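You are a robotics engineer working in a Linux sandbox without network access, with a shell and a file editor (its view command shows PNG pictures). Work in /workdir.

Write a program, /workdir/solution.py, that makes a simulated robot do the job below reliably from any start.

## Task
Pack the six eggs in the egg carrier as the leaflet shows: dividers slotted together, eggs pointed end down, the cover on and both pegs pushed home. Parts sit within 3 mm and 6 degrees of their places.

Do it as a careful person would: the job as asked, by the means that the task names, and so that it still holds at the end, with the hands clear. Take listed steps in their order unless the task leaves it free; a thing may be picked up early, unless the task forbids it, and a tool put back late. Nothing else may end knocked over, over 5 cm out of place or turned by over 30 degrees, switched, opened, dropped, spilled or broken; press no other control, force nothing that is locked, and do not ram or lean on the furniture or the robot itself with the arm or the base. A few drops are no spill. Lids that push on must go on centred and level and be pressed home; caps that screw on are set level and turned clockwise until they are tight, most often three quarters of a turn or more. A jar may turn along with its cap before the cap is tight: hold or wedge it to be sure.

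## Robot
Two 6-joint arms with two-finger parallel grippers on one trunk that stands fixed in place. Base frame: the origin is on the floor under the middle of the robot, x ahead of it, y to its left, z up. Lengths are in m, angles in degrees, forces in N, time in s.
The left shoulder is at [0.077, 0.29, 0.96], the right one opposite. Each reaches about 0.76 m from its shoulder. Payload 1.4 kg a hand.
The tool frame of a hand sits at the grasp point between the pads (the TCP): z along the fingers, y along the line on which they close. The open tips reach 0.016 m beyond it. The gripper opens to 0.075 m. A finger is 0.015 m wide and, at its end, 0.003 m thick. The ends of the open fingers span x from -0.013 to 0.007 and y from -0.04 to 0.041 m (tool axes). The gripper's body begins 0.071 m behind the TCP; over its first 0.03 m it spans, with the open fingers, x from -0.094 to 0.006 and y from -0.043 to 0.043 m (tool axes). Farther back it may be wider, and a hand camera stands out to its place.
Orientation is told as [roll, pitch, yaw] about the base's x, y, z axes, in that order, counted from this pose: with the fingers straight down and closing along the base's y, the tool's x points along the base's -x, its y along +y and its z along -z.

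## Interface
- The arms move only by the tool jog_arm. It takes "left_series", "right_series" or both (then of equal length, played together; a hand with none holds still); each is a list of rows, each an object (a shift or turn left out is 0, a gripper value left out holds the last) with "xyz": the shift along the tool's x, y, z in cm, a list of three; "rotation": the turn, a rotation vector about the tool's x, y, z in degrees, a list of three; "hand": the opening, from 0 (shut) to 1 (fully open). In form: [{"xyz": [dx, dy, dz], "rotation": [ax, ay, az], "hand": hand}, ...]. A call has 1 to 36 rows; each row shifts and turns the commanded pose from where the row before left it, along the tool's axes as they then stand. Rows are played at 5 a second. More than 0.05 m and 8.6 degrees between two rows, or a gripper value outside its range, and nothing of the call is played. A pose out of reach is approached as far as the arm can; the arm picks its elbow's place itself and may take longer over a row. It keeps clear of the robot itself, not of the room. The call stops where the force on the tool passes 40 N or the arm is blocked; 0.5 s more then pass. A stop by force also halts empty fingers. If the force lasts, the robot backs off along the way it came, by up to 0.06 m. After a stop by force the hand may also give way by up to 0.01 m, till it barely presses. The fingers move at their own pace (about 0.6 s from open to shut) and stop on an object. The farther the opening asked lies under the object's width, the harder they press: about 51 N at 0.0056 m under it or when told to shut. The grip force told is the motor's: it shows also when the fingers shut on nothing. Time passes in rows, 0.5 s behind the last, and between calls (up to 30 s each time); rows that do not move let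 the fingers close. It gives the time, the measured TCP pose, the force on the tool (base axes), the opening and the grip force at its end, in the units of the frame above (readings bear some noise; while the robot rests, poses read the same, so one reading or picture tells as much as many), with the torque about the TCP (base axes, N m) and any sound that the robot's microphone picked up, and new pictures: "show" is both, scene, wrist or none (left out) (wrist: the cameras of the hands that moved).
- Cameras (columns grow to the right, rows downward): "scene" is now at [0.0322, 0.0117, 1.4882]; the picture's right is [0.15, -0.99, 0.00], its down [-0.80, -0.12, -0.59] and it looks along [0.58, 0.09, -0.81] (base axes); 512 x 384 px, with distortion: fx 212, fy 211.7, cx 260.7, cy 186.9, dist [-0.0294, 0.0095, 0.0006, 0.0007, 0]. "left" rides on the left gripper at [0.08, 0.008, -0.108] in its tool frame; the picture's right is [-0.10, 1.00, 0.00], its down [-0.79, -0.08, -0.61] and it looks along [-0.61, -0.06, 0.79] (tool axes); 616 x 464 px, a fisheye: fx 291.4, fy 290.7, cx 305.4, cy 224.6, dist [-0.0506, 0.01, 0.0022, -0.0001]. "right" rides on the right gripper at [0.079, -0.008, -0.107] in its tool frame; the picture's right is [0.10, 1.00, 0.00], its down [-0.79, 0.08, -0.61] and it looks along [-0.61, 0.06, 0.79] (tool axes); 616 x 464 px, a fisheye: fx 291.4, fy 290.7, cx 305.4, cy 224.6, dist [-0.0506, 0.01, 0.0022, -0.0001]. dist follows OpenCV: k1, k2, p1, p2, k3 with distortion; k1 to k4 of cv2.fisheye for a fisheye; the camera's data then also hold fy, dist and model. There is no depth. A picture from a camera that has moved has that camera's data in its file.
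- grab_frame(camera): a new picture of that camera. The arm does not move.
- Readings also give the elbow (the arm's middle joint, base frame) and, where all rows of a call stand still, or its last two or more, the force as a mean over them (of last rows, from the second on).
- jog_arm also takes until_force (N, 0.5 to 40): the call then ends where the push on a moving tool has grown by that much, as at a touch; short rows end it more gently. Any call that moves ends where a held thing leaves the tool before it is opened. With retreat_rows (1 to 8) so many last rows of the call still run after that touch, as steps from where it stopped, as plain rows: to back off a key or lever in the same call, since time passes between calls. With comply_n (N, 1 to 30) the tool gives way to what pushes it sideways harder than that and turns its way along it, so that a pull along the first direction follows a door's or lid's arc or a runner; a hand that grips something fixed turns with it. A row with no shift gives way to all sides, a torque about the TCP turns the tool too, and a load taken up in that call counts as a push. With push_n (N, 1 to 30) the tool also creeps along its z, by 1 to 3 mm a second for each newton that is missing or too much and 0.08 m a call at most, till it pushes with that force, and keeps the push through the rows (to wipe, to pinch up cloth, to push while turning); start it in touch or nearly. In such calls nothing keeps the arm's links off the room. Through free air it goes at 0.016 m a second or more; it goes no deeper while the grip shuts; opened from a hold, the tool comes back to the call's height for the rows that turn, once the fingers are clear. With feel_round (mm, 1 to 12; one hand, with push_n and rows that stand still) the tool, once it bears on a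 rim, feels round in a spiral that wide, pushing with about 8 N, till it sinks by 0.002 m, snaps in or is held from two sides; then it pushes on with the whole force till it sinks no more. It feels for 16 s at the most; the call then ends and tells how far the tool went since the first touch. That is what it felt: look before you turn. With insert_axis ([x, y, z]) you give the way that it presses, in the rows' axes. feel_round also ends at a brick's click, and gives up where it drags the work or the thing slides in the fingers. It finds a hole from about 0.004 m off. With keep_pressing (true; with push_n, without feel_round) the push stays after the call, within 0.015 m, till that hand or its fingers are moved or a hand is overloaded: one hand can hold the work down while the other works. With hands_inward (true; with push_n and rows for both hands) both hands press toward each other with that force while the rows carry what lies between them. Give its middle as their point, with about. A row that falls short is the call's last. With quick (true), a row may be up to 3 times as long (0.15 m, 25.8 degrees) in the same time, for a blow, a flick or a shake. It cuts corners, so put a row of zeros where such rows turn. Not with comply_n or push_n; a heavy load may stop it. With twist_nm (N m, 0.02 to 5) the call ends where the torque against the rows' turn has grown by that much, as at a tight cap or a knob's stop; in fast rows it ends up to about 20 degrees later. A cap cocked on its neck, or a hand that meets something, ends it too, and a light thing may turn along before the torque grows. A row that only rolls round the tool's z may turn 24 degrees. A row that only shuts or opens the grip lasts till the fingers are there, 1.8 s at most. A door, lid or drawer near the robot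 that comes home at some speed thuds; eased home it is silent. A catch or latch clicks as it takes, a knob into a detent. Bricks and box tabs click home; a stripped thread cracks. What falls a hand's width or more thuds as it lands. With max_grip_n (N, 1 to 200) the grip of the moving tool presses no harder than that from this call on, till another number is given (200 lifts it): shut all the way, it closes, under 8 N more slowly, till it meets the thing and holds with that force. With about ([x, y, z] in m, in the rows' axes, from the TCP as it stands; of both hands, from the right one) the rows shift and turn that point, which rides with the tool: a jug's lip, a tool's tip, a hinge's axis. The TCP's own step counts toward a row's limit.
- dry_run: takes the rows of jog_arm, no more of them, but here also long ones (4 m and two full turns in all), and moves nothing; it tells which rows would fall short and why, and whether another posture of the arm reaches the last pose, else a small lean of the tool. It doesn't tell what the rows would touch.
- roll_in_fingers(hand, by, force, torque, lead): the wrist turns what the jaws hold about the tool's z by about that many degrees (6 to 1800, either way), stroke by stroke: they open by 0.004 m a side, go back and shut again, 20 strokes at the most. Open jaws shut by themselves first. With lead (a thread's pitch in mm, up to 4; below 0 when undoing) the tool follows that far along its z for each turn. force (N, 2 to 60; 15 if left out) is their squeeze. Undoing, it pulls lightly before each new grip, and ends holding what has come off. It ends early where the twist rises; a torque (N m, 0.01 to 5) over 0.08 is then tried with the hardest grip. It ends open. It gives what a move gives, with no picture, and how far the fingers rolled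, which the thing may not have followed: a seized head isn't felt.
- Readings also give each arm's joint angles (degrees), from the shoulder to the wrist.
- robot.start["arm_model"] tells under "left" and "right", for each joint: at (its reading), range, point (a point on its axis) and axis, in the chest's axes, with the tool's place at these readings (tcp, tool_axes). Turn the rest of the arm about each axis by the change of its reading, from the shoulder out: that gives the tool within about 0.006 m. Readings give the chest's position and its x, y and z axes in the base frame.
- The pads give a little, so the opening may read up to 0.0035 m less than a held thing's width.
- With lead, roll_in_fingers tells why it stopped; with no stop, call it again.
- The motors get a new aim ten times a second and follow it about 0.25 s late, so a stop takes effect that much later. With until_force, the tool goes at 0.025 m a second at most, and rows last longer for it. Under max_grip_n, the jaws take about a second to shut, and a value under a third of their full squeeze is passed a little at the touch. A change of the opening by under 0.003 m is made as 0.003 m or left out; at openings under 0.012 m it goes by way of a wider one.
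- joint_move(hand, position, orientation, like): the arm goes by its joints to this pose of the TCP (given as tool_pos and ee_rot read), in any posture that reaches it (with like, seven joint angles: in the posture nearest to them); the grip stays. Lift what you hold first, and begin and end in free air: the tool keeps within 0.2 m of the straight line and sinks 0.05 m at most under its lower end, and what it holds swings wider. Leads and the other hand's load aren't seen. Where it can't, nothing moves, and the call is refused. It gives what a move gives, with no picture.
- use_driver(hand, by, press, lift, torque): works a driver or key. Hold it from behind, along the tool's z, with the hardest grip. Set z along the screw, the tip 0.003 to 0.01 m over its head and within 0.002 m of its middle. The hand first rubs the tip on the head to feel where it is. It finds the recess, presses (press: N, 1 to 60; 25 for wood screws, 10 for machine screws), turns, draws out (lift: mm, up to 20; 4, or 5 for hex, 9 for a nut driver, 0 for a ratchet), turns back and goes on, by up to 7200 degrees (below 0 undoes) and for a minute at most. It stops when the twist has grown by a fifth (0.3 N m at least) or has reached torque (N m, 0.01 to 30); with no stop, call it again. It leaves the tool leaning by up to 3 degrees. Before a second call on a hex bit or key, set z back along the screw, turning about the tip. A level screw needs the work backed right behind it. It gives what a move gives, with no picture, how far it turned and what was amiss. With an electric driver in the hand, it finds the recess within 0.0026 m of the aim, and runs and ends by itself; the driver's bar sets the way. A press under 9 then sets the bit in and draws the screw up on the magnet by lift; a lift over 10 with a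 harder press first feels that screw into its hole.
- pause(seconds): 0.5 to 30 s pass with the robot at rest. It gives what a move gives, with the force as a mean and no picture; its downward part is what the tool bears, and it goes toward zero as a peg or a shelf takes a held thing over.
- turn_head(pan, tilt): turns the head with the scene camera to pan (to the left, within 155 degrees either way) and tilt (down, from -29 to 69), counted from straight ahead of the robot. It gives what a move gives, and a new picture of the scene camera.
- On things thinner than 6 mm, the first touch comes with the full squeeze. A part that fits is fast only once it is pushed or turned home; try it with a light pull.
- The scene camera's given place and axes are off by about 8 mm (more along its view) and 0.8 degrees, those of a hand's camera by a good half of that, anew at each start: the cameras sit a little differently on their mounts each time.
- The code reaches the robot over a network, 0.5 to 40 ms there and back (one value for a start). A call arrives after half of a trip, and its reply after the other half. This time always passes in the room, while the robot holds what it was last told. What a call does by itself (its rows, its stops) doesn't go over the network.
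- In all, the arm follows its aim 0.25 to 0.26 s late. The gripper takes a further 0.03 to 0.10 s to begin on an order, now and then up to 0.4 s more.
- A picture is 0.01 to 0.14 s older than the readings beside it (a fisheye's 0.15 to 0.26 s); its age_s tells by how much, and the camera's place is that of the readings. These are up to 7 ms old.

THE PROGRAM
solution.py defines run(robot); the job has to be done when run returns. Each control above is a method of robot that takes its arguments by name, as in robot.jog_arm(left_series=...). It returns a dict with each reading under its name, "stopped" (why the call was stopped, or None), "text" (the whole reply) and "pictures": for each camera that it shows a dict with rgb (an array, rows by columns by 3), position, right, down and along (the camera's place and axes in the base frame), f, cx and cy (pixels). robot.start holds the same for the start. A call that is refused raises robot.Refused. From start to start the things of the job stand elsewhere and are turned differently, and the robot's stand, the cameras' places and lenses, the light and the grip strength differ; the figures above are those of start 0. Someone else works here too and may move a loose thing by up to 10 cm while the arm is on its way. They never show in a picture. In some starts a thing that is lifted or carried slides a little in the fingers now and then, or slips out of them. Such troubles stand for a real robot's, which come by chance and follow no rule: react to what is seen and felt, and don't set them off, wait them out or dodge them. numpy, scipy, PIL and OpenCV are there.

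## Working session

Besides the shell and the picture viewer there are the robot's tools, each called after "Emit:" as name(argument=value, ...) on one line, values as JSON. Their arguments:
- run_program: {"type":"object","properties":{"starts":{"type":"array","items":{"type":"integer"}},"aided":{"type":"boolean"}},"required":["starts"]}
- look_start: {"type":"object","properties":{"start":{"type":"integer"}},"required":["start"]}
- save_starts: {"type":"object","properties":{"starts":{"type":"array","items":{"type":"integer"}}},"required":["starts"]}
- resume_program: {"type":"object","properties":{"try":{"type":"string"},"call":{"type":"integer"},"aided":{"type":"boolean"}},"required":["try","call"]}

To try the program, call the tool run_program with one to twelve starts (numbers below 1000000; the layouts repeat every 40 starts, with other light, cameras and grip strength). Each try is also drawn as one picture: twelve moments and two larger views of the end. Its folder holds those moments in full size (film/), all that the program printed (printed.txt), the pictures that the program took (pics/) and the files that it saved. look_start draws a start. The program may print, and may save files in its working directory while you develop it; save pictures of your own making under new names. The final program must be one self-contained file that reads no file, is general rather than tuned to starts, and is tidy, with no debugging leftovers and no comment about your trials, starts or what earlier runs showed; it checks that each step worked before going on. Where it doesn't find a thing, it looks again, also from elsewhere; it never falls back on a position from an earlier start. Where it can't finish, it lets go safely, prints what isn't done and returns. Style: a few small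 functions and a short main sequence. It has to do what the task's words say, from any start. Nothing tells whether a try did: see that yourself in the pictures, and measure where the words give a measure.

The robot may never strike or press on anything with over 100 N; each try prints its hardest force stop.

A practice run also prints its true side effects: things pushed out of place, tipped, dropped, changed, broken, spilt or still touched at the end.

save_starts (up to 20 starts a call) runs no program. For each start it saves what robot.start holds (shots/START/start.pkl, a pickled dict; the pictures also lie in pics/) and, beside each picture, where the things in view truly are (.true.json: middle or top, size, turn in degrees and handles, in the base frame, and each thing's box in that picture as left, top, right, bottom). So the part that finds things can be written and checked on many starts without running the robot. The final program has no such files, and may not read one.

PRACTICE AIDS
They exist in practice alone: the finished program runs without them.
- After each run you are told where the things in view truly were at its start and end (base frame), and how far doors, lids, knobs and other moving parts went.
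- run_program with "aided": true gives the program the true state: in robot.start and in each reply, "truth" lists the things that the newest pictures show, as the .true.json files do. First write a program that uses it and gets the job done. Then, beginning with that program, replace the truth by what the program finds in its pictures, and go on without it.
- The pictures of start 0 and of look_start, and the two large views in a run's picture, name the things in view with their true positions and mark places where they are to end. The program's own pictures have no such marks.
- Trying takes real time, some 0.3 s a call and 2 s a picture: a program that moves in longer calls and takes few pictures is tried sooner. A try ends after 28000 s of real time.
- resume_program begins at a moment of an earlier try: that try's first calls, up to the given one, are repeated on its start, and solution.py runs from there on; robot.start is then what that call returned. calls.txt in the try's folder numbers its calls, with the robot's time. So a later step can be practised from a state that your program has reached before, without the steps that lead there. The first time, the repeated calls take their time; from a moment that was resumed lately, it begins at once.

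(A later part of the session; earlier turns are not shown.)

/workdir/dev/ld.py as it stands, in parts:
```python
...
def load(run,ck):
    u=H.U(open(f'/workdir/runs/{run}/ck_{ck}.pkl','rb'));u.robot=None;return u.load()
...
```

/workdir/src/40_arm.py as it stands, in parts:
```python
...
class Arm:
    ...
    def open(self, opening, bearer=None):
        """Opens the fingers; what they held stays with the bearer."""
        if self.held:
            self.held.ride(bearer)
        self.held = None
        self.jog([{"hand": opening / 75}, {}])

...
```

```bash
cd /workdir; cat src/30_vision.py; cat dev/harness.py dev/mk.sh dev/job.py dev/lg.sh
```

```text
# ---------------------------------------------------------------- vision

class View:
    """A picture of a hand's camera, with the arm's readings at that moment."""

    def __init__(self, arm, picture, other=None):
        self.arm, self.joints, self.width = arm, arm.joints, arm.width
        self.rgb = cv2.GaussianBlur(picture["rgb"].astype(np.float32), (0, 0), 0.7)
        self.focal, self.centre = np.array([picture["f"], picture["fy"]]), np.array([picture["cx"], picture["cy"]])
        self.lens, self.other = picture["dist"], other and (other, other.joints, other.width)
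        self.refresh()

    def refresh(self):
        """Takes up the arm's present calibration, and masks the grippers out."""
        self.pose, self.maps = self.arm.tool_at(self.joints) @ self.arm.mount, {}
        free = np.zeros(self.rgb.shape[:2], np.uint8)
        cv2.circle(free, tuple(self.centre.astype(int).tolist()), 292, 1, -1)
        free[345:] = 0
        for arm, joints, width in filter(None, [(self.arm, self.joints, self.width), self.other]):
            for part in fingers(width) + ([] if arm is self.arm else HOUSINGS):
                points = apply(arm.tool_at(joints), part)
                if apply(inv(self.pose), points)[:, 2].min() > 5:
                    cv2.fillConvexPoly(free, cv2.convexHull(self.project(points).round().astype(np.int32)), 0)
        self.free = cv2.erode(free, np.ones((7, 7), np.uint8), borderValue=0)

    @property
    def eye(self):
        return self.pose[:3, 3]

    def project(self, points):
        local = (points - self.eye) @ self.pose[:3, :3]
        off = np.hypot(local[..., 0], local[..., 1]) + 1e-9
        angle = np.minimum(np.arctan2(off, local[..., 2]), 1.6)
        bent = angle * np.polyval([*self.lens[::-1], 1.0], angle ** 2)
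        return self.centre + self.focal * local[..., :2] * (bent / off)[..., None]

    @staticmethod
    def at(image, pixels):
        """Nearest pixel values; the image may be a stack whose layer is the third coordinate."""
        u = np.clip(pixels[..., 0] + 0.5, 0, image.shape[-1] - 1).astype(int)
        v = np.clip(pixels[..., 1] + 0.5, 0, image.shape[-2] - 1).astype(int)
        return image[v, u] if image.ndim == 2 else image[pixels[..., 2].astype(int), v, u]

    def colour(self, name):
        """How well each pixel matches a colour, from 0 to 1. Glaring pixels may be redder than they look."""
        if name not in self.maps:
            mean, spread = COLOURS[name]
            off = (tint(cv2.blur(self.rgb, (2, 2))) - tint(self.arm.white) - mean) / spread
            off[(self.rgb[..., 0] > 236) & (off[..., 0] < 0) & (name == "wood"), 0] = 0
            self.maps[name] = np.exp(-0.5 * (off ** 2).sum(2) ** 2 / 4).astype(np.float32) * self.free
        return self.maps[name]

    def nearness(self):
        """For each of twelve directions, how near each pixel is to an edge that runs that way."""
        if "edges" not in self.maps:
            gx, gy = (cv2.Sobel(self.rgb / self.arm.white, cv2.CV_32F, i, 1 - i) / 8 for i in (1, 0))
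            xx, xy, yy = (gx * gx).sum(2), (gx * gy).sum(2), (gy * gy).sum(2)
            angle, size = np.arctan2(2 * xy, xx - yy) / 2, np.sqrt((xx + yy + np.hypot(xx - yy, 2 * xy)) / 2)
            parts = [(2000 * size * f(angle)).astype(np.int16) for f in (np.cos, np.sin)]
            edges = (cv2.Canny(*parts, 45, 80, L2gradient=True) > 0) & (self.free > 0)
            layers = [~(edges & (np.abs(np.sin(angle - k * np.pi / 12)) < 0.3)) for k in range(12)]
            distance = np.array([cv2.distanceTransform(m.astype(np.uint8), cv2.DIST_L2, 3) for m in layers])
            self.maps["edges"] = 1 / (1 + np.minimum(distance, 50) ** 2 / 5)
        return self.maps["edges"]

    def normals(self, points, directions):
        run = self.project(points + 0.1 * directions) - self.project(points)
        return run[:, ::-1] * (-1, 1) / (norm(run, axis=1, keepdims=True) + 1e-9)

    def find_edges(self, pixels, normals, window, dark_to_light=False):
        """The distance along each normal to the likeliest edge within the window; nan where there is none."""
        steps = np.arange(-window - 1, window + 1.01, 0.5)
        grid = pixels[:, None] + steps[:, None] * normals[:, None]
        sideways = (normals[:, ::-1] * (-1, 1))[:, None]
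        profile = sum(cv2.remap(self.rgb, (grid + k * sideways).astype(np.float32), None, cv2.INTER_LINEAR)
                      for k in (-1.2, 0, 1.2)) / (3 * self.arm.white)
        rise = profile[:, 2:] - profile[:, :-2]
        slope = rise.mean(2) if dark_to_light else norm(rise, axis=2)
        strength = slope / (profile[:, 2:] + profile[:, :-2]).mean(2) if dark_to_light else np.minimum(slope, 0.2)
        peak = (slope[:, 1:-1] >= slope[:, 2:]) & (slope[:, 1:-1] > slope[:, :-2])
        merit = peak * strength[:, 1:-1] * np.exp(-(steps[2:-2] / window) ** 2 * (0.5 if dark_to_light else 1))
        rows, best = np.arange(len(pixels)), merit.argmax(1) + 1
        before, top, after = slope[rows, best - 1], slope[rows, best], slope[rows, best + 1]
        offset = steps[best + 1] + 0.25 * (before - after) / np.minimum(before - 2 * top + after, -1e-6)
        return np.where((merit.max(1) > 0) & (strength[rows, best] > 0.035), offset, np.nan)

    def share(self, thing):
        """How much of a thing lies in the picture and is not behind a gripper."""
        return self.at(self.free, self.project(apply(thing.pose, thing.shape.points))).mean()

    def outline(self, thing, others=(), masked=True):
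        """The points on a thing's edges that this view can see, and the edges' directions."""
        points, directions = thing.shape.edges(apply(inv(thing.pose), self.eye[None])[0])
        points, directions = apply(thing.pose, points), directions @ thing.pose[:3, :3].T
        seen = self.at(self.free, self.project(points)) > 0 if masked else np.ones(len(points), bool)
        for body in ([] if thing.shape is EGG else [thing]) + [o for o in others if o is not thing.original]:
            seen[seen] = ~body.hides(points[seen], self.eye)
        return points[seen], directions[seen]

    def match(self, thing, moves, others=()):
        """A quick score for a thing's edges and colour after each of many small moves."""
        points, directions = self.outline(thing, others, masked=False)
        if len(points) < 8:
            return np.zeros(len(moves))
        some = np.linspace(0, len(points) - 1, min(len(points), 130)).astype(int)
        points, normals = points[some], self.normals(points[some], directions[some])
        layer = np.round(np.arctan2(normals[:, 1], normals[:, 0]) * 12 / np.pi) % 12
        pixels = self.project(apply(moves, points))
        free = self.at(self.free, pixels)
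        near = self.at(self.nearness(), np.dstack([pixels, np.broadcast_to(layer, free.shape)])) * free
        inside = self.project(apply(moves, 0.7 * points[::4] + 0.3 * thing.middle))
        colour = self.at(self.colour(thing.shape.colour), inside)
        return (near.sum(1) + 2 * colour.sum(1)) / (free.sum(1) + 0.25 * len(points))

    def agreement(self, thing, others=()):
        """How much of a thing's outline and colour this view shows where it should be, from 0 to 1."""
        points, directions = self.outline(thing, others)
        if len(points) < 15:
            return 0.0
        hits = np.abs(self.find_edges(self.project(points), self.normals(points, directions), 2)) < 1.1
        inside = self.project(0.7 * points + 0.3 * thing.middle)
        colour = self.at(self.colour(thing.shape.colour), inside).sum() / (self.at(self.free, inside).sum() + 3)
        return hits.sum() / (len(points) + 5) * min(1.0, (0.3 if thing.shape.radius < 100 else 0.6) + 1.4 * colour)


def tint(rgb):
    red, green, blue = np.moveaxis(np.log(rgb + 8), -1, 0)
    return np.stack([red - green, green - blue, green], -1)


def fit(views, freedom, others=()):
    """Moves things and views till the things' edges match the pictures.

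    freedom maps each of them that may move to a frame, and to how far it may shift and turn in that frame.
    """
    bodies = list(freedom)
    starts = [body.pose for body in bodies]
    stiffness = np.concatenate([freedom[body][1] for body in bodies]) ** -2.0
    moves = np.zeros(6 * len(bodies))
    for window in (5, 4, 3, 3, 2, 2):
        slopes, offsets = [np.zeros((0, len(moves)))], [np.zeros(0)]
        for view, thing in product(views, [body for body in bodies if isinstance(body, Thing)]):
            points, directions = view.outline(thing, others)
            if len(points) == 0:
                continue
            pixels, normals = view.project(points), view.normals(points, directions)
            offset = view.find_edges(pixels, normals, window)
            pull = np.stack([((view.project(points + 0.1 * e) - pixels) * normals).sum(1) * 10 for e in np.eye(3)], 1)
            slope = np.zeros((len(points), len(bodies), 6))
            for body, sign in ((thing, 1), (view, -1)):
                if body in freedom:
                    frame = freedom[body][0]
                    lever, force = apply(inv(frame), points), sign * pull @ frame[:3, :3]
                    slope[:, bodies.index(body)] = np.c_[force, np.radians(np.cross(lever, force))]
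            slopes.append(slope.reshape(len(points), -1)[np.isfinite(offset)])
            offsets.append(offset[np.isfinite(offset)])
        slope, offset, step = np.concatenate(slopes), np.concatenate(offsets), np.zeros(len(moves))
        for scale in (window, window / 2, window / 4, window / 4):
            weighted = slope.T * 0.7 / (1 + ((offset - slope @ step) / scale) ** 2)
            step = np.linalg.solve(weighted @ slope + np.diag(stiffness), weighted @ offset - stiffness * moves)
        moves += step
        for body, start, move in zip(bodies, starts, moves.reshape(-1, 6)):
            frame = freedom[body][0]
            body.pose = frame @ to_pose(move) @ inv(frame) @ start


def search(view, thing, frame, reach, angle, others=()):
    """The likeliest poses of a thing that is shifted by up to reach and turned by up to angle in the frame's plane."""
    step = max(2.2 * norm(thing.middle - view.eye) / view.focal[0], reach / 16)
    grid = np.mgrid[-reach:reach + step / 2:step, -reach:reach + step / 2:step].reshape(2, -1).T
    moves = shift(*(grid[norm(grid, axis=1) <= reach + step] @ frame[:3, :2].T).T)
    count = int(np.radians(angle) * thing.shape.radius / step / 1.3 + 0.5)
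    found = []
    for turned in np.linspace(-angle, angle, 2 * count + 1) if count else [0.0]:
        trial = thing.copy(frame @ turn("z", turned) @ inv(frame))
        score = view.match(trial, moves, others) * (1 - 0.03 * norm(moves[:, :3, 3], axis=1) / reach)
        found.append((score.max(), moves[score.argmax()] @ trial.pose))
    scores = np.array([0] + [score for score, _ in found] + [0])
    peaks = [found[i] for i in np.flatnonzero((scores[1:-1] >= scores[:-2]) & (scores[1:-1] > scores[2:]))]
    return [pose for _, pose in sorted(peaks, key=lambda peak: -peak[0])[:3]]


def shake(view, thing, slack, others=()):
    """Improves a rough pose by trying many small changes of its distance, place and tilt."""
    random = np.random.default_rng(0)
    for scale in (1, 1, 0.7, 0.5, 0.3):
        ray = (thing.middle - view.eye) / norm(thing.middle - view.eye)
        draws = random.normal(size=(1500, 7)) * scale * (np.arange(1500) > 0)[:, None]
        moves = shift(*(thing.middle + 3 * draws[:, :3] + 1.5 * slack[0] * draws[:, 6:] * ray).T)
        moves[:, :3, :3] = Rotation.from_rotvec(0.8 * slack[1] * draws[:, 3:6], degrees=True).as_matrix()
        moves = moves @ shift(*-thing.middle)
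        thing.pose = moves[view.match(thing, moves, others).argmax()] @ thing.pose


def locate(view, thing, reach, angle, others=(), slack=(1.5, 0.4), frame=None):
    """Sets a thing's pose to where the view shows it, and returns how well that agrees.

    It is sought in the frame's plane (its own, if none is given), which it may leave by the slack (mm, degrees).
    """
    start = thing.pose
    best = (0.0, start)
    angle = min(angle, thing.shape.symmetry / 2) if frame is None else angle
    spread = np.array([4, 4, slack[0], slack[1], slack[1], 4 if angle else slack[1]])
    for pose in search(view, thing, start if frame is None else frame, reach, angle, others):
        thing.pose = pose
        if slack[1] > 1.5:
            shake(view, thing, slack, others)
        fit([view], {thing: (thing.pose if frame is None else frame, spread)}, others)
        best = max(best, (view.agreement(thing, others), thing.pose), key=lambda option: option[0])
        if best[0] > 0.9:
            break
    thing.pose = best[1]
    return best[0]


def spots(views, shape, size):
    """Places on the table that stand out by a shape's colour over about that size, the best first."""
    x, y = np.mgrid[100:860:3.0, -680:760:3.0]
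    places = np.stack([x, y, np.full_like(x, TABLE + shape.middle[2])], -1)
    total, weight = 0, 0.05
    for view in views:
        pixels, nearness = view.project(places), (300 / norm(places - view.eye, axis=-1)) ** 2
        total = total + view.at(view.colour(shape.colour), pixels) * nearness
        weight = weight + view.at(view.free, pixels) * nearness
    score, around = (cv2.GaussianBlur(total / weight, (0, 0), size / k) for k in (12, 4))
    score = (score - around) * ((x > 180) & (x < 800 - shape.radius) & (np.abs(y - 40) < 640))
    peaks = (score == cv2.dilate(score, np.ones((int(size / 4) * 2 + 1,) * 2))) & (score > 0.07)
    return places[peaks][np.argsort(-score[peaks])][:, :2]


# ---------------------------------------------------------------- calibration

NEAR_BODY = np.array([0.0, 11.0, 94.0, 74.0, 0.0, 0.0])
OFFSET_SPREAD = np.array([0.7, 0.7, 1.2, 2.5, 2.0, 2.5] * 2 + [2.5] * 6)


def measure_table_colour(views):
    """The colour of the table top: the commonest among the lighter half of what lies on it."""
    x, y = np.mgrid[300:560:5.0, -400:500:5.0]
    samples = []
    for view in views:
        pixels = view.project(np.stack([x, y, np.full_like(x, TABLE)], -1))
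        u, v = pixels[view.at(view.free, pixels) > 0].round().astype(int).T
        samples.append(view.rgb[v, u])
    samples = np.concatenate(samples)
    samples = samples[samples[:, 2] > np.percentile(samples[:, 2], 45)]
    return np.median(samples, 0).astype(np.float32)


def fit_mount(arm, views):
    """Finds how the camera sits on the hand from the fingers' outlines."""
    nominal, spread, move = arm.mount, np.array([4.4, 2.5, 4.7, 0.4, 0.4, 0.4]), np.zeros(6)

    def project(view, move, points):
        view.pose = shift(*move[:3]) @ nominal @ to_pose(np.r_[0, 0, 0, move[3:]])
        return view.project(points)

    for window in (24, 20, 14, 10, 7, 5, 4, 3, 2, 2):
        matches = []
        for view, sign in product(views, (1, -1)):
            tip = [(6.2, 0.8, 15.6), (6.2, 2.2, 15.6)]
            lines = [(FINGER_FRONT, (0, sign, 0)), (tip, (0, 0, 1)), (FINGER_REAR, (0, -sign, 0))]
            for line, outward in lines[:3 if view.width > 35 else 2]:
                points, directions = along(finger(line, view.width, sign), 0.4 if line is tip else 2)
                pixels, normals = project(view, move, points), view.normals(points, directions)
                normals *= np.sign(((view.project(points + 0.1 * np.array(outward)) - pixels) * normals).sum(1))[:, None]
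                offset = view.find_edges(pixels, normals, window, dark_to_light=True)
                good = np.isfinite(offset)
                matches.append((view, points[good], (pixels + offset[:, None] * normals)[good], normals[good]))

        def misfit(move):
            errors = np.concatenate([((project(v, move, p) - seen) * n).sum(1) for v, p, seen, n in matches])
            return np.r_[np.sign(errors) * np.sqrt(np.log1p((4 * errors / window) ** 2)) / 2, move / spread]

        move = least_squares(misfit, move, max_nfev=8).x
    arm.mount = shift(*move[:3]) @ nominal @ to_pose(np.r_[0, 0, 0, move[3:]])


def fit_offsets(arms, things, sightings):
    """Finds the arms' offsets and roots and the things' poses from (view, thing, its pose as that camera saw it).

    Returns each sighting's misfit.
    """
    hand, part = np.array([(arms.index(view.arm), things.index(thing)) for view, thing, _ in sightings]).T
    joints, nominal = np.array([view.joints for view, _, _ in sightings]), np.array([arm.nominal for arm in arms])
    seen = np.array([view.arm.mount @ pose for view, _, pose in sightings])
    spread = np.repeat([1.3, 0.3], 3) * norm([pose[:3, 3] for _, _, pose in sightings], axis=1)[:, None] / 300

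    def unpack(x):
        """A root is shifted so that the tool is read about right when it is near the body."""
        offsets = x[:12].reshape(2, 6)
        moved = between(forward(np.zeros(3), NEAR_BODY), forward(np.zeros(3), NEAR_BODY + offsets))[:, :3]
        return offsets, nominal - moved + x[12:18].reshape(2, 3), flat(*x[18:].reshape(-1, 3).T)

    def misfits(x):
        offsets, roots, poses = unpack(x)
        return between(poses[part], forward(roots[hand].T, joints + offsets[hand]) @ seen) / spread

    x = guess = np.concatenate([np.zeros(18)] + [(*thing.pose[:2, 3], heading(thing.pose)) for thing in things])
    doubt = np.r_[OFFSET_SPREAD, np.full(3 * len(things), 100)]
    for loss in ("linear", "soft_l1"):
        x = least_squares(lambda x: np.r_[misfits(x).ravel(), (x - guess) / doubt], x, loss=loss, f_scale=2).x
    offsets, roots, poses = unpack(x)
    for i, arm in enumerate(arms):
        arm.offsets, arm.root = offsets[i], roots[i]
    for thing, pose in zip(things, poses):
        thing.pose = pose
    return norm(misfits(x), axis=1)
"""Dev harness: runs the real code with logging, overlays and checkpoints."""
import lib,os,pickle,time,traceback,sys
from lib import *
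from rec import Recorder
SH={k:getattr(lib,k) for k in('CARRIER','COVER','PEG','TRAY','EGG','LONG','SHORT','DECK','RACK')}
class P(pickle.Pickler):
    def persistent_id(s,o):
        if isinstance(o,Recorder):return 'robot'
        for k,v in SH.items():
            if o is v:return k
class U(pickle.Unpickler):
    robot=None
    def persistent_load(s,k):return s.robot if k=='robot' else SH[k]
R=None;depth=0;IM=[]
def n():return len(R.log)
LOG=None
def log(*a):
    global LOG
    if LOG is None:LOG=open('log.txt','w')
    print('%4d'%n(),'  '*depth,*a,file=LOG,flush=True)
def f3(v):return '['+' '.join('%.1f'%x for x in v)+']'
def note(*a):print(n(),*a)
def checkpoint(cell,name):
    with open(f'ck_{name}.pkl','wb') as f:P(f).dump(cell)
    log('CHECKPOINT',name)
def wrap(name,after=None,before=None,obj=lib):
    fn=getattr(obj,name)
    def w(*a,**k):
        global depth
        st=before(*a,**k) if before else None
        depth+=1
        try:r=fn(*a,**k)
        except Failed as e:
            depth-=1
            if not hasattr(e,'told'):e.told=1;log('FAILED in',name,':',e);note(STEP[0],'/',name,':',e)
            raise
        depth-=1
        if after:after(st,r,*a,**k)
        return r
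    setattr(obj,name,w)
last={};STEP=['']
def instrument():
    loc=lib.locate
    def locate(view,thing,*a,**k):
        r=loc(view,thing,*a,**k);last['score']=r;last['pose']=thing.pose;return r
    lib.locate=locate
    see=lib.see
    def see2(cell,view,thing,*a,**k):
        p=thing.pose
        try:return see(cell,view,thing,*a,**k)
        finally:
            t=thing.copy();t.pose=last['pose']
            log('see',view.arm.side[0],thing.name,'%.2f'%last['score'],'moved',f3(between(p,t.pose)))
            im=draw(view,[t],cell.things,sc=1.0,text='%d %s %.2f'%(n(),thing.name,last['score']))
            os.makedirs('dbg',exist_ok=True);Image.fromarray(im).save('dbg/%04d_%s_%s.jpg'%(n(),view.arm.side[0],thing.name),quality=88)
    lib.see=see2
    wrap('slide',lambda st,r,arm,goal,*a,**k:log('slide',arm.side[0],'%d calls'%(n()-st[0]),'way',f3(between(st[1],goal)[:3]),'err',f3(between(goal,arm.pose)),'lead',f3(arm.lead[:3])),lambda arm,*a,**k:(n(),arm.pose),lib.Arm)
    wrap('shut',lambda st,r,arm,*a,**k:log('shut',arm.side[0],'%.1f'%arm.width),None,lib.Arm)
    wrap('travel',lambda st,r,cell,arm,goal,*a,**k:log('travel',arm.side[0],f3(goal[:3,3]),'q',arm.joints.round()),None,lib.Cell)
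    wrap('inspect',lambda st,r,cell,arm,t,*a,**k:log('=>',t.name,f3((inv(cell.carrier.pose)@t.pose)[:3,3]),'ypr',f3(Rotation.from_matrix((inv(cell.carrier.pose)@t.pose)[:3,:3]).as_euler('ZYX',degrees=True)),*(('grip',f3(t.local[:3,3])) if arm.held else ()),'F',f3(R.log[-3 if R.log[-2][0]=='grab_frame' else -2][2][arm.side+'_force'])))
    for nm in('approach','put','refind','approve','push_peg_home','recover','bring_carrier'):
        if hasattr(lib,nm):wrap(nm,None,lambda *a,nm=nm,**k:log(nm.upper(),*[x.name for x in a if isinstance(x,Thing)]))
def main(robot,body,resume=None):
    global R
    R=Recorder(robot);instrument();t=time.process_time()
    try:
        if resume:
            u=U(open(resume,'rb'));u.robot=R;cell=u.load()
            if cell.at>=12:cell.carrier.shape=closed_shape(cell.cover.local)
            cell.rack.shape=RACK;cell.things+=[d for d in cell.dividers if d not in cell.things and cell.at<12]
            if not hasattr(cell,'deck'):cell.deck=Thing('deck',DECK,np.eye(4));cell.things.append(cell.deck)
        else:cell=None
        body(R,cell)
    except Exception as e:traceback.print_exc(file=LOG);print("EXC",repr(e))
    finally:R.save();print('cpu %.0f'%(time.process_time()-t))
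#!/bin/bash
# mk.sh [run ck]: writes the dev wrapper; prints the call to resume from
R=None
if [ -n "$1" ]; then R="'/workdir/runs/$1/ck_$2.pkl'"
python3 - <<P
import pickle
d='/workdir/runs/$1/';n=int([l for l in open(d+'log.txt') if l.rstrip().endswith('CHECKPOINT $2')][0].split()[0])
print('resume call',n+len(open(d+'calls.txt').readlines())-len(pickle.load(open(d+'rec.pkl','rb'))[1]))
P
fi
cat > /workdir/solution.py <<F
import sys;sys.path.insert(0,'/workdir/dev')
def run(robot):
    import harness,job
    harness.main(robot,job.body,$R)
F
import lib,harness as H
from lib import *
UPTO=14
def body(robot,cell):
    if cell is None:cell=Cell(robot);cell.at=0
    while cell.at<min(len(STEPS),UPTO):
        name,step=STEPS[cell.at];H.log('#####',name);H.STEP[0]=name;lib.complete(cell,step);cell.at+=1
        if cell.at==1:H.log(*[t.name[:3]+H.f3(t.pose[:3,3]) for t in cell.things])
        H.checkpoint(cell,str(cell.at))
    for arm in cell.arms:cell.park(arm)
#!/bin/bash
# lg.sh run from [to]: the log between two call numbers
awk -v a=$2 -v b=${3:-99999} '$1+0>=a && $1+0<=b && $1 ~ /^[0-9]+$/' /workdir/runs/$1/log.txt | grep -v CHEAPEST | sed 's/  */ /g; s/-0\.0/0/g; s/0\.0/0/g' | cut -c1-140
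```

```bash
cd /workdir; dev/lg.sh 033_start14 520 960 | grep -v "slide\| see " | head -90
```

```text
 548 shut r 41.8
 551 PUT
 552 travel r [308.2 148.9 844.7] q [ 61. 48. 67. 44. -4. -12.]
 554 => egg [58.9 31.3 63.7] ypr [-127.0 -0.6 -0.4] grip [11.6 0 40] F [0.1 -0.7 -0.1]
 566 => egg [62.4 30.8 47.9] ypr [-127.5 -0.1 -0.1] grip [11.6 0 39.9] F [0.1 1.6 -0.9]
 582 => egg [62.1 31.2 18.5] ypr [-127.6 0.1 -0.1] grip [11.6 0 39.9] F [-0.4 -1.8 -0.4]
 594 => egg [63.1 29.9 6.3] ypr [-127.6 -0.1 0.2] grip [11.6 0.1 39.9] F [-0.1 -0.5 0.9]
 605 => egg [62.3 30.3 5.7] ypr [-127.5 -0.2 0.2] F [0 -0.3 -0.3]
 605 APPROVE egg
 605 CHECKPOINT 7
 605 ##### egg 3 of 6
 605 APPROACH egg
 606 travel r [260 -320 990] q [ -5. -15. 114. 70. 1. 5.]
 607 travel l [244.2 -138.1 831.4] q [-67. 39. 86. 32. -2. 1.]
 609 FAILED in approach : the egg is not where it was
 609 RECOVER
 616 REFIND egg
 617 travel l [260 420 990] q [ 30. -9. 109. 69. -7. -28.]
 618 travel r [242.8 -145.5 958.6] q [ 35. -0. 110. 69. -0. -28.]
 621 travel r [226.5 -189.9 983.1] q [ 35. -16. 117. 70. 6. 31.]
 623 APPROACH egg
 624 travel r [260 -320 990] q [ -5. -15. 115. 71. 2. 5.]
 625 travel l [245.6 -136.6 834.7] q [-66. 39. 85. 33. -8. -14.]
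 664 shut l 41.8
 667 PUT
 668 travel l [369.0 94.6 846.5] q [-33. 18. 115. 25. -6. -10.]
 670 => egg [1.3 -28.3 64.4] ypr [-53.2 -0.5 1.0] grip [11.4 0 40.5] F [-0.7 -0.5 -0.5]
 683 => egg [0.4 -31.5 47.0] ypr [-52.5 -0.2 -0.1] grip [11.4 0 40.5] F [0.2 -0.3 -1.2]
 693 => egg [-0.3 -31.4 17.7] ypr [-52.4 -0.1 -0.1] grip [11.3 0 40.6] F [0.5 -0.4 0]
 698 => egg [-0.3 -31.5 6.9] ypr [-52.4 -0.2 -0.3] grip [11.3 0 40.5] F [0.9 -0.3 0.6]
 709 => egg [0.6 -30.4 7.4] ypr [-52.4 -0.1 -0.3] F [0.1 -0.4 -0.4]
 709 APPROVE egg
 709 CHECKPOINT 8
 709 ##### egg 4 of 6
 709 APPROACH egg
 710 travel l [316.9 -139.0 833.5] q [-60. 47. 72. 38. -2. 1.]
 749 shut l 41.8
 752 PUT
 753 travel l [308.2 91.7 845.9] q [-39. 8. 128. 21. -4. -3.]
 755 => egg [-1.7 29.7 64.2] ypr [-74.9 0.1 0.1] grip [11.1 0.1 41.0] F [-0.9 -0.5 0.9]
 768 => egg [0.3 31.5 47.1] ypr [-74.9 0.2 0.1] grip [11.1 0.1 41.0] F [0.4 -1.2 -1.6]
 784 => egg [-0.3 30.2 19.2] ypr [-74.9 0.1 0] grip [11.0 0.1 41.0] F [0.5 0.1 -1.2]
 796 => egg [-0.9 29.7 6.3] ypr [-74.9 0 -0.2] grip [11.0 0.1 41.0] F [0.8 0.4 0.5]
 807 => egg [-0.2 30.6 6.1] ypr [-74.9 0 -0.3] F [-0.1 -0.1 -0.3]
 807 APPROVE egg
 807 CHECKPOINT 9
 807 ##### egg 5 of 6
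 807 APPROACH egg
 808 travel l [241.8 -215.6 834.5] q [-66. 49. 57. 51. -2. 1.]
 924 shut l 0
 933 RECOVER
 933 REFIND egg
 934 travel l [260 420 990] q [ 36. -7. 104. 75. -6. -32.]
 935 travel r [241.9 -223.5 968.3] q [ 17. -9. 116. 71. 0. -27.]
 938 travel r [221.0 -251.1 965.6] q [ 19. -22. 125. 69. 6. 30.]
 940 APPROACH egg
 941 travel r [260 -320 990] q [ -5. -15. 115. 70. 2. 5.]
 941 FAILED in travel : no clear way for the left arm
 941 RECOVER
 941 APPROACH egg
 941 FAILED in travel : no clear way for the left arm
 941 RECOVER
 941 APPROACH egg
 941 FAILED in travel : no clear way for the left arm
 941 RECOVER
 941 APPROACH egg
 941 FAILED in travel : no clear way for the left arm
```

```bash
cd /workdir; cat dev/rel.py dev/rd.py dev/dbg.py dev/ev.py; ls runs/033_start14; head -c 1500 runs/033_start14/printed.txt
```

```text
"""rel.py RUN pat calls..: true pose of a thing relative to the carrier"""
from lib import *
run,pat=sys.argv[1:3];st,log=pickle.load(open(f'/workdir/runs/{run}/rec.pkl','rb'))
for c in map(int,sys.argv[3:]):
    T=log[c-1][2].get('truth') or [];C=[t for t in T if t['name']=='egg carrier']
    if not C:print(c,'-');continue
    C=flat(*np.array(C[0]['centre'][:2])*1000,C[0]['yaw'])
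    print(c,C[:2,3],*['%s y%.0f t%s'%(apply(inv(C),np.array([t['centre']])*1000)[0].round(1),(t['yaw']-heading(C)+90)%180-90,t['tilt']) for t in T if pat in t['name']])
"""rd.py RUN lo hi side pat: readings and truth per call"""
import pickle,sys,numpy as np
run,lo,hi,side,pat=sys.argv[1],int(sys.argv[2]),int(sys.argv[3]),sys.argv[4],sys.argv[5]
st,log=pickle.load(open(f'/workdir/runs/{run}/rec.pkl','rb'));prev=None
for i,(n,k,d) in enumerate(log):
    if not lo<=i+1<=hi:continue
    T=' '.join('(%.0f,%.0f,%.0f t%s y%s)'%(*np.array(t['centre'])*1000-(0,0,740),t.get('tilt'),t['yaw']) for t in d.get('truth') or [] if pat in t['name'])
    s=''
    if side+'_width' in d:s='t%.1f p%s w%.1f g%.0f F%s'%(d['time_s'],(np.array(d[side+'_tool_pos'])*1000-(0,0,740)).round(1),d[side+'_width']*1000,d[side+'_grip_force'],d[side+'_force'])
    print(i+1,n[:5],s,T if T!=prev else '');prev=T
import sys,glob,os
from PIL import Image
import numpy as np
run,cols=sys.argv[1],int(sys.argv[2]);fs=[]
for a in sys.argv[3:]:
    if '-' in a and a[0].isdigit():
        lo,hi=a.split('-');hi,_,pat=hi.partition(':');fs+=[f for f in sorted(glob.glob(f'/workdir/runs/{run}/dbg/*{pat}*.jpg')) if int(lo)<=int(os.path.basename(f)[:4])<=int(hi)]
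    else:fs+=sorted(glob.glob(f'/workdir/runs/{run}/dbg/*{a}*.jpg'))
ims=[Image.open(f) for f in fs];w,h=ims[0].size
W=Image.new('RGB',(w*cols,h*((len(ims)+cols-1)//cols)))
for i,m in enumerate(ims):W.paste(m,((i%cols)*w,(i//cols)*h))
if W.size[0]>1900:W=W.resize((1900,int(W.size[1]*1900/W.size[0])),Image.LANCZOS)
W.save('/workdir/pics/m.png');print(len(ims))
"""ev.py RUN..: sudden moves of things that no hand is near, and slips in the hand"""
from lib import *
for run in sys.argv[1:]:
    if not os.path.exists(f'/workdir/runs/{run}/rec.pkl'):continue
    st,log=pickle.load(open(f'/workdir/runs/{run}/rec.pkl','rb'));known={};tools=None;touched={};print('==',run)
    for i,(n,k,d) in enumerate(log):
        if 'left_width' in d:
            tools=[np.array(d[s+'_tool_pos'])*1000 for s in('left','right')]
            for key,p in known.items():
                if min(norm(p-t) for t in tools)<(150 if key[0] in('egg carrier','carrier cover') else 70):touched[key]=i
        if n!='grab_frame':continue
        for t in d.get('truth') or []:
            p=np.array(t['centre'])*1000;same=[q for q in known if q[0]==t['name']]
            cnt={'brown egg':6,'locking peg':2,'short divider':2}.get(t['name'],1)
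            if same and min(norm(known[q]-p) for q in same)<6:known[min(same,key=lambda q:norm(known[q]-p))]=p;continue
            if len(same)<cnt:known[(t['name'],len(same))]=p;continue
            seen=[np.array(u['centre'])*1000 for u in d['truth'] if u['name']==t['name']]
            free=[q for q in same if min(norm(known[q]-s) for s in seen)>6] or same
            q=max(free,key=lambda q:(touched.get(q,-99)>i-25,-norm(known[q]-p)))
            if touched.get(q,-99)<i-25:print(' call',i+1,'t%.0f'%log[i-1][2].get('time_s',0),q,known[q],'->',p,'tilt',t['tilt'])
            known[q]=p
calls.txt
ck_1.pkl
ck_2.pkl
ck_3.pkl
ck_4.pkl
ck_5.pkl
ck_6.pkl
ck_7.pkl
ck_8.pkl
ck_9.pkl
dbg
film
film.png
log.txt
pics
printed.txt
rec.pkl
solution.py
609 egg 3 of 6 / approach : the egg is not where it was
941 egg 5 of 6 / travel : no clear way for the left arm
941 egg 5 of 6 / travel : no clear way for the left arm
941 egg 5 of 6 / travel : no clear way for the left arm
941 egg 5 of 6 / travel : no clear way for the left arm
EXC Failed('no clear way for the left arm')
cpu 81
```

```bash
cd /workdir; dev/lg.sh 033_start14 605 623; dev/lg.sh 033_start14 807 941;  python3 dev/dbg.py 033_start14 3 609-610 808-925
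```

```text
 605 see r carrier 0.91 moved [0.4 0.3 0.3 0 0.1 0]
 605 see r egg 0.84 moved [-0.4 -0.9 -0.6 0 0 0]
 605 => egg [62.3 30.3 5.7] ypr [-127.5 -0.2 0.2] F [0 -0.3 -0.3]
 605 APPROVE egg
 605 CHECKPOINT 7
 605 ##### egg 3 of 6
 605 APPROACH egg
 606 travel r [260 -320 990] q [ -5. -15. 114. 70. 1. 5.]
 607 travel l [244.2 -138.1 831.4] q [-67. 39. 86. 32. -2. 1.]
 609 see l egg 0.47 moved [2.4 -13.0 0.4 0 0 0]
 609 FAILED in approach : the egg is not where it was
 609 RECOVER
 616 slide l 6 calls way [-2.9 7.0 38.5] err [-0.1 0.1 -0.6 0.2 0.1 0] lead [-1.0 -0.3 4.4]
 616 REFIND egg
 617 travel l [260 420 990] q [ 30. -9. 109. 69. -7. -28.]
 618 travel r [242.8 -145.5 958.6] q [ 35. -0. 110. 69. -0. -28.]
 621 travel r [226.5 -189.9 983.1] q [ 35. -16. 117. 70. 6. 31.]
 623 APPROACH egg
 807 see l carrier 0.93 moved [0.5 0.5 0.5 0 0.2 0.2]
 807 see l egg 0.81 moved [-0.6 1.3 -0.4 0 0 0]
 807 => egg [-0.2 30.6 6.1] ypr [-74.9 0 -0.3] F [-0.1 -0.1 -0.3]
 807 APPROVE egg
 807 CHECKPOINT 9
 807 ##### egg 5 of 6
 807 APPROACH egg
 808 travel l [241.8 -215.6 834.5] q [-66. 49. 57. 51. -2. 1.]
 810 see l egg 0.63 moved [0.9 -6.0 2.7 0 -0.1 0]
 834 slide l 24 calls way [-27.0 -45.4 -72.6] err [32.0 46.5 70 0.2 -0.2 3.9] lead [-12.0 -12.0 -12.0]
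 836 see l egg 0.71 moved [-0.8 2.1 2.2 0 0 0]
 864 slide l 28 calls way [-31.4 -49.0 -89.7] err [33.5 49.3 77.8 -0.2 0.1 4.1] lead [-12.0 -12.0 -12.0]
 866 see l egg 0.72 moved [1.0 1.9 1.9 0 0 0]
 892 slide l 26 calls way [-32.5 -47.4 -75.9] err [33.0 51.6 73.9 0.5 0.1 4.1] lead [-12.0 -12.0 -12.0]
 894 see l egg 0.76 moved [-1.3 0 0.7 0 0 0]
 920 slide l 26 calls way [-34.4 -51.6 -73.1] err [32.9 47.5 77.9 -0.1 0.1 4.1] lead [-12.0 -12.0 -12.0]
 922 see l egg 0.74 moved [0.6 0.5 -0.1 -0.1 0 0]
 924 shut l 0
 933 slide l 7 calls way [0 0 45.0] err [9.1 1.6 8.4 -5.8 -4.9 0.2] lead [-12.0 -4.1 -12.0]
 933 RECOVER
 933 REFIND egg
 934 travel l [260 420 990] q [ 36. -7. 104. 75. -6. -32.]
 935 travel r [241.9 -223.5 968.3] q [ 17. -9. 116. 71. 0. -27.]
 938 travel r [221.0 -251.1 965.6] q [ 19. -22. 125. 69. 6. 30.]
 940 APPROACH egg
 941 travel r [260 -320 990] q [ -5. -15. 115. 70. 2. 5.]
 941 FAILED in travel : no clear way for the left arm
 941 RECOVER
 941 APPROACH egg
 941 FAILED in travel : no clear way for the left arm
 941 RECOVER
 941 APPROACH egg
 941 FAILED in travel : no clear way for the left arm
 941 RECOVER
 941 APPROACH egg
 941 FAILED in travel : no clear way for the left arm
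6
```

View /workdir/pics/m.png

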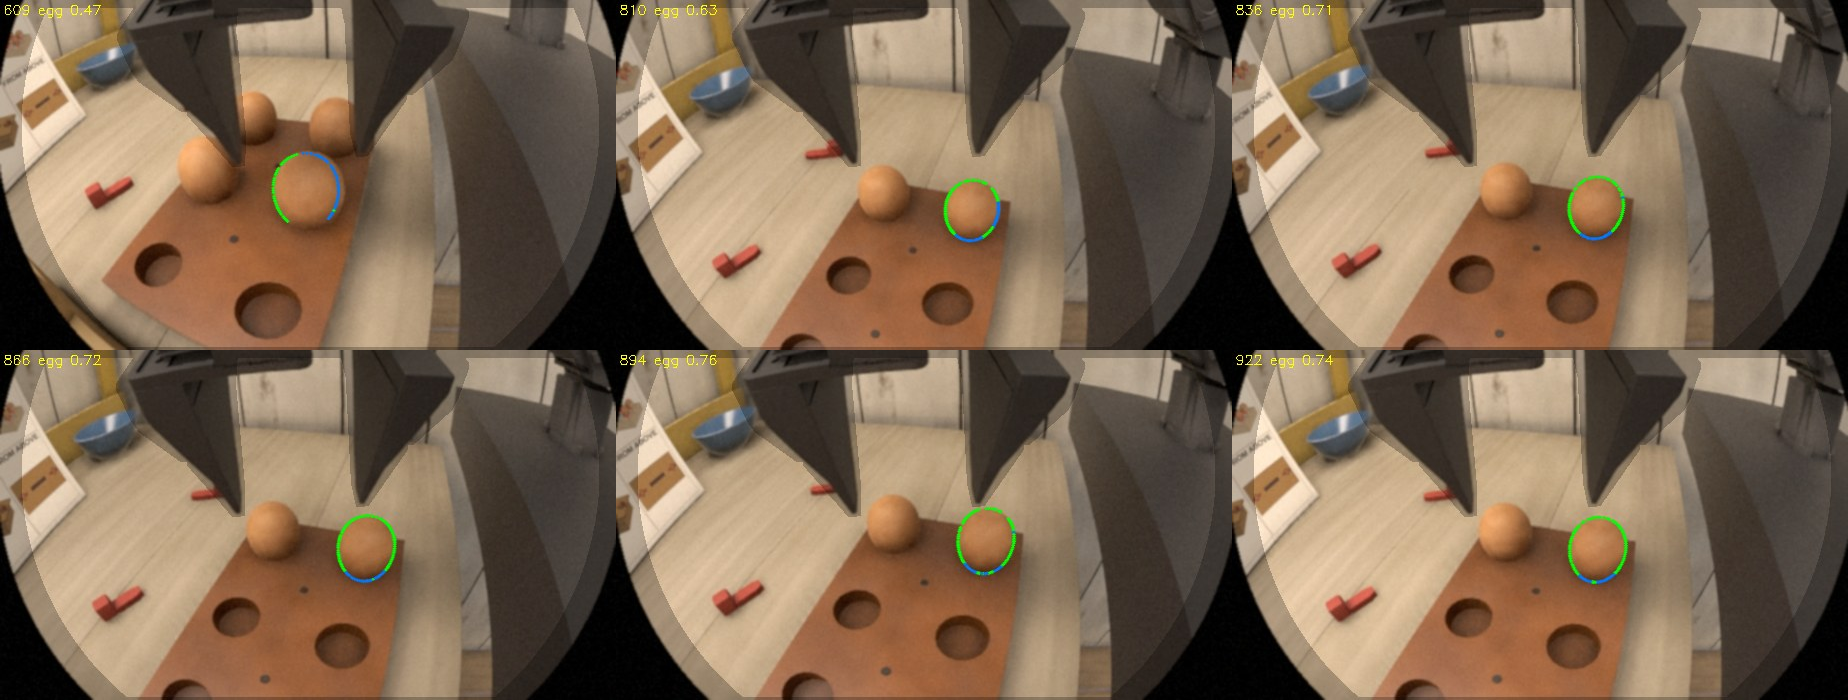

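```bash
cd /workdir; python3 - <<'E'
import pickle
st,log=pickle.load(open('runs/033_start14/rec.pkl','rb'))
for c in (607,808,811,815,830):
    n,k,d=log[c-1];print(c,n,d.get('stopped'));print(d['text'][:900]);print()
E
dev/lg.sh 033_start16 640 900 | grep -v "slide\| see " | head -80
```

```text
607 jog_arm None
 641 => egg [0.7 -30.2 48.7] ypr [-75.0 0.1 0] grip [16.2 -0.2 36.1] F [-1.2 0.8 0.5]
 657 => egg [0.7 -32.1 17.1] ypr [-74.8 0 -0.2] grip [16.4 -0.2 36.1] F [1.0 -0.5 -1.2]
 668 => egg [-1.1 -32.2 6.1] ypr [-75.2 -0.2 -0.2] grip [16.4 -0.2 36.1] F [-0.4 0 -0.7]
 679 => egg [-0.6 -31.3 5.8] ypr [-75.1 -0.1 -0.3] F [0 0.3 -1.3]
 679 APPROVE egg
 679 CHECKPOINT 8
 679 ##### egg 4 of 6
 679 APPROACH egg
 680 travel l [364.1 -88.4 833.8] q [-51. 46. 74. 40. 0. -2.]
 682 FAILED in approach : the egg is not where it was
 682 RECOVER
 689 REFIND egg
 690 travel l [260 420 990] q [ 28. -7. 108. 71. -4. -29.]
 691 travel r [325.1 -92.9 987.4] q [ 36. 13. 87. 70. -4. -32.]
 694 travel r [343.5 -137.4 987.4] q [31. 11. 89. 69. 6. 32.]
 696 APPROACH egg
 697 travel r [260 -320 990] q [ -6. -16. 115. 69. 2. 7.]
 698 travel l [365.0 -87.9 832.4] q [-51. 46. 74. 39. 0. -2.]
 735 shut l 41.4
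 738 PUT
 739 travel l [305.3 138.4 844.2] q [-37. 12. 123. 43. 22. 81.]
 741 => egg [-4.5 32.0 65.7] ypr [7.4 0.4 0.1] grip [14.3 -0.1 35.8] F [-0.6 -0.9 0.1]
 749 => egg [-0.5 31.5 48.1] ypr [7.5 0 -0.1] grip [15.1 -0.1 34.9] F [0 -1.0 0.3]
 759 => egg [-1.4 31.9 19.6] ypr [7.5 0.3 0.1] grip [15.8 -0.2 33.4] F [0.1 -0.2 -0.2]
 771 => egg [-0.2 30.3 8.7] ypr [7.3 0 -0.2] grip [16.3 0 32.3] F [0.5 -0.3 8.1]
 782 => egg [-1.6 32.7 10.9] ypr [7.4 0 -0.3] F [0.4 1.0 -0.5]
 782 APPROVE egg
 782 CHECKPOINT 9
 782 ##### egg 5 of 6
 782 APPROACH egg
 783 travel l [292.4 -162.7 832.8] q [-63. 52. 64. 44. 1. -1.]
 812 FAILED in approach : the egg is not where it was
 812 RECOVER
 819 REFIND egg
 820 travel l [260 420 990] q [-63. 58. 49. 52. 0. -2.]
 821 travel r [212.5 -302.4 1010.8] q [ -6. -16. 116. 70. 2. 8.]
 824 travel r [251.5 -303.7 988.2] q [-15. -10. 118. 65. 10. 31.]
 826 APPROACH egg
 827 travel r [260 -320 990] q [-17. 1. 108. 77. -9. -34.]
 828 travel l [285.4 -168.9 834.9] q [-74. 65. 41. 52. 2. -2.]
 830 FAILED in approach : the egg is not where it was
 830 RECOVER
 837 REFIND egg
 838 travel l [260 420 990] q [-74. 66. 39. 52. 2. -2.]
 839 travel r [327.4 -207.7 989.2] q [-26. 7. 105. 87. -11. -67.]
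 842 travel r [333.0 -197.5 989.2] q [-26. 7. 105. 86. -11. -67.]
 845 travel r [260 -320 990] q [-26. 6. 106. 86. -12. -68.]
 847 travel l [290 420 1000] q [-51. 29. 121. 9. -2. 8.]
 850 FAILED in travel : the left arm was stopped: stopped in row 3 (left hand): the force on the tool passed its limit at 40 N (the readings
 850 RECOVER
 857 APPROACH egg
 858 travel r [260 -320 990] q [-26. 6. 106. 87. -11. -74.]
 859 travel l [285.4 -168.9 834.9] q [-63. 53. 61. 46. -0. -1.]
 861 FAILED in approach : the egg is not where it was
 861 RECOVER
 868 REFIND egg
 869 travel l [260 420 990] q [ 27. -7. 109. 71. -4. -28.]
 870 travel r [244.6 -170.5 988.4] q [-26. 5. 107. 87. -11. -76.]
 874 FAILED in travel : the right arm was stopped: stopped in row 4 (right hand): the arm was blocked; the commanded pose is now the measureTraceback (most recent call last):
  File "<stdin>", line 4, in <module>
KeyError: 'text'
```

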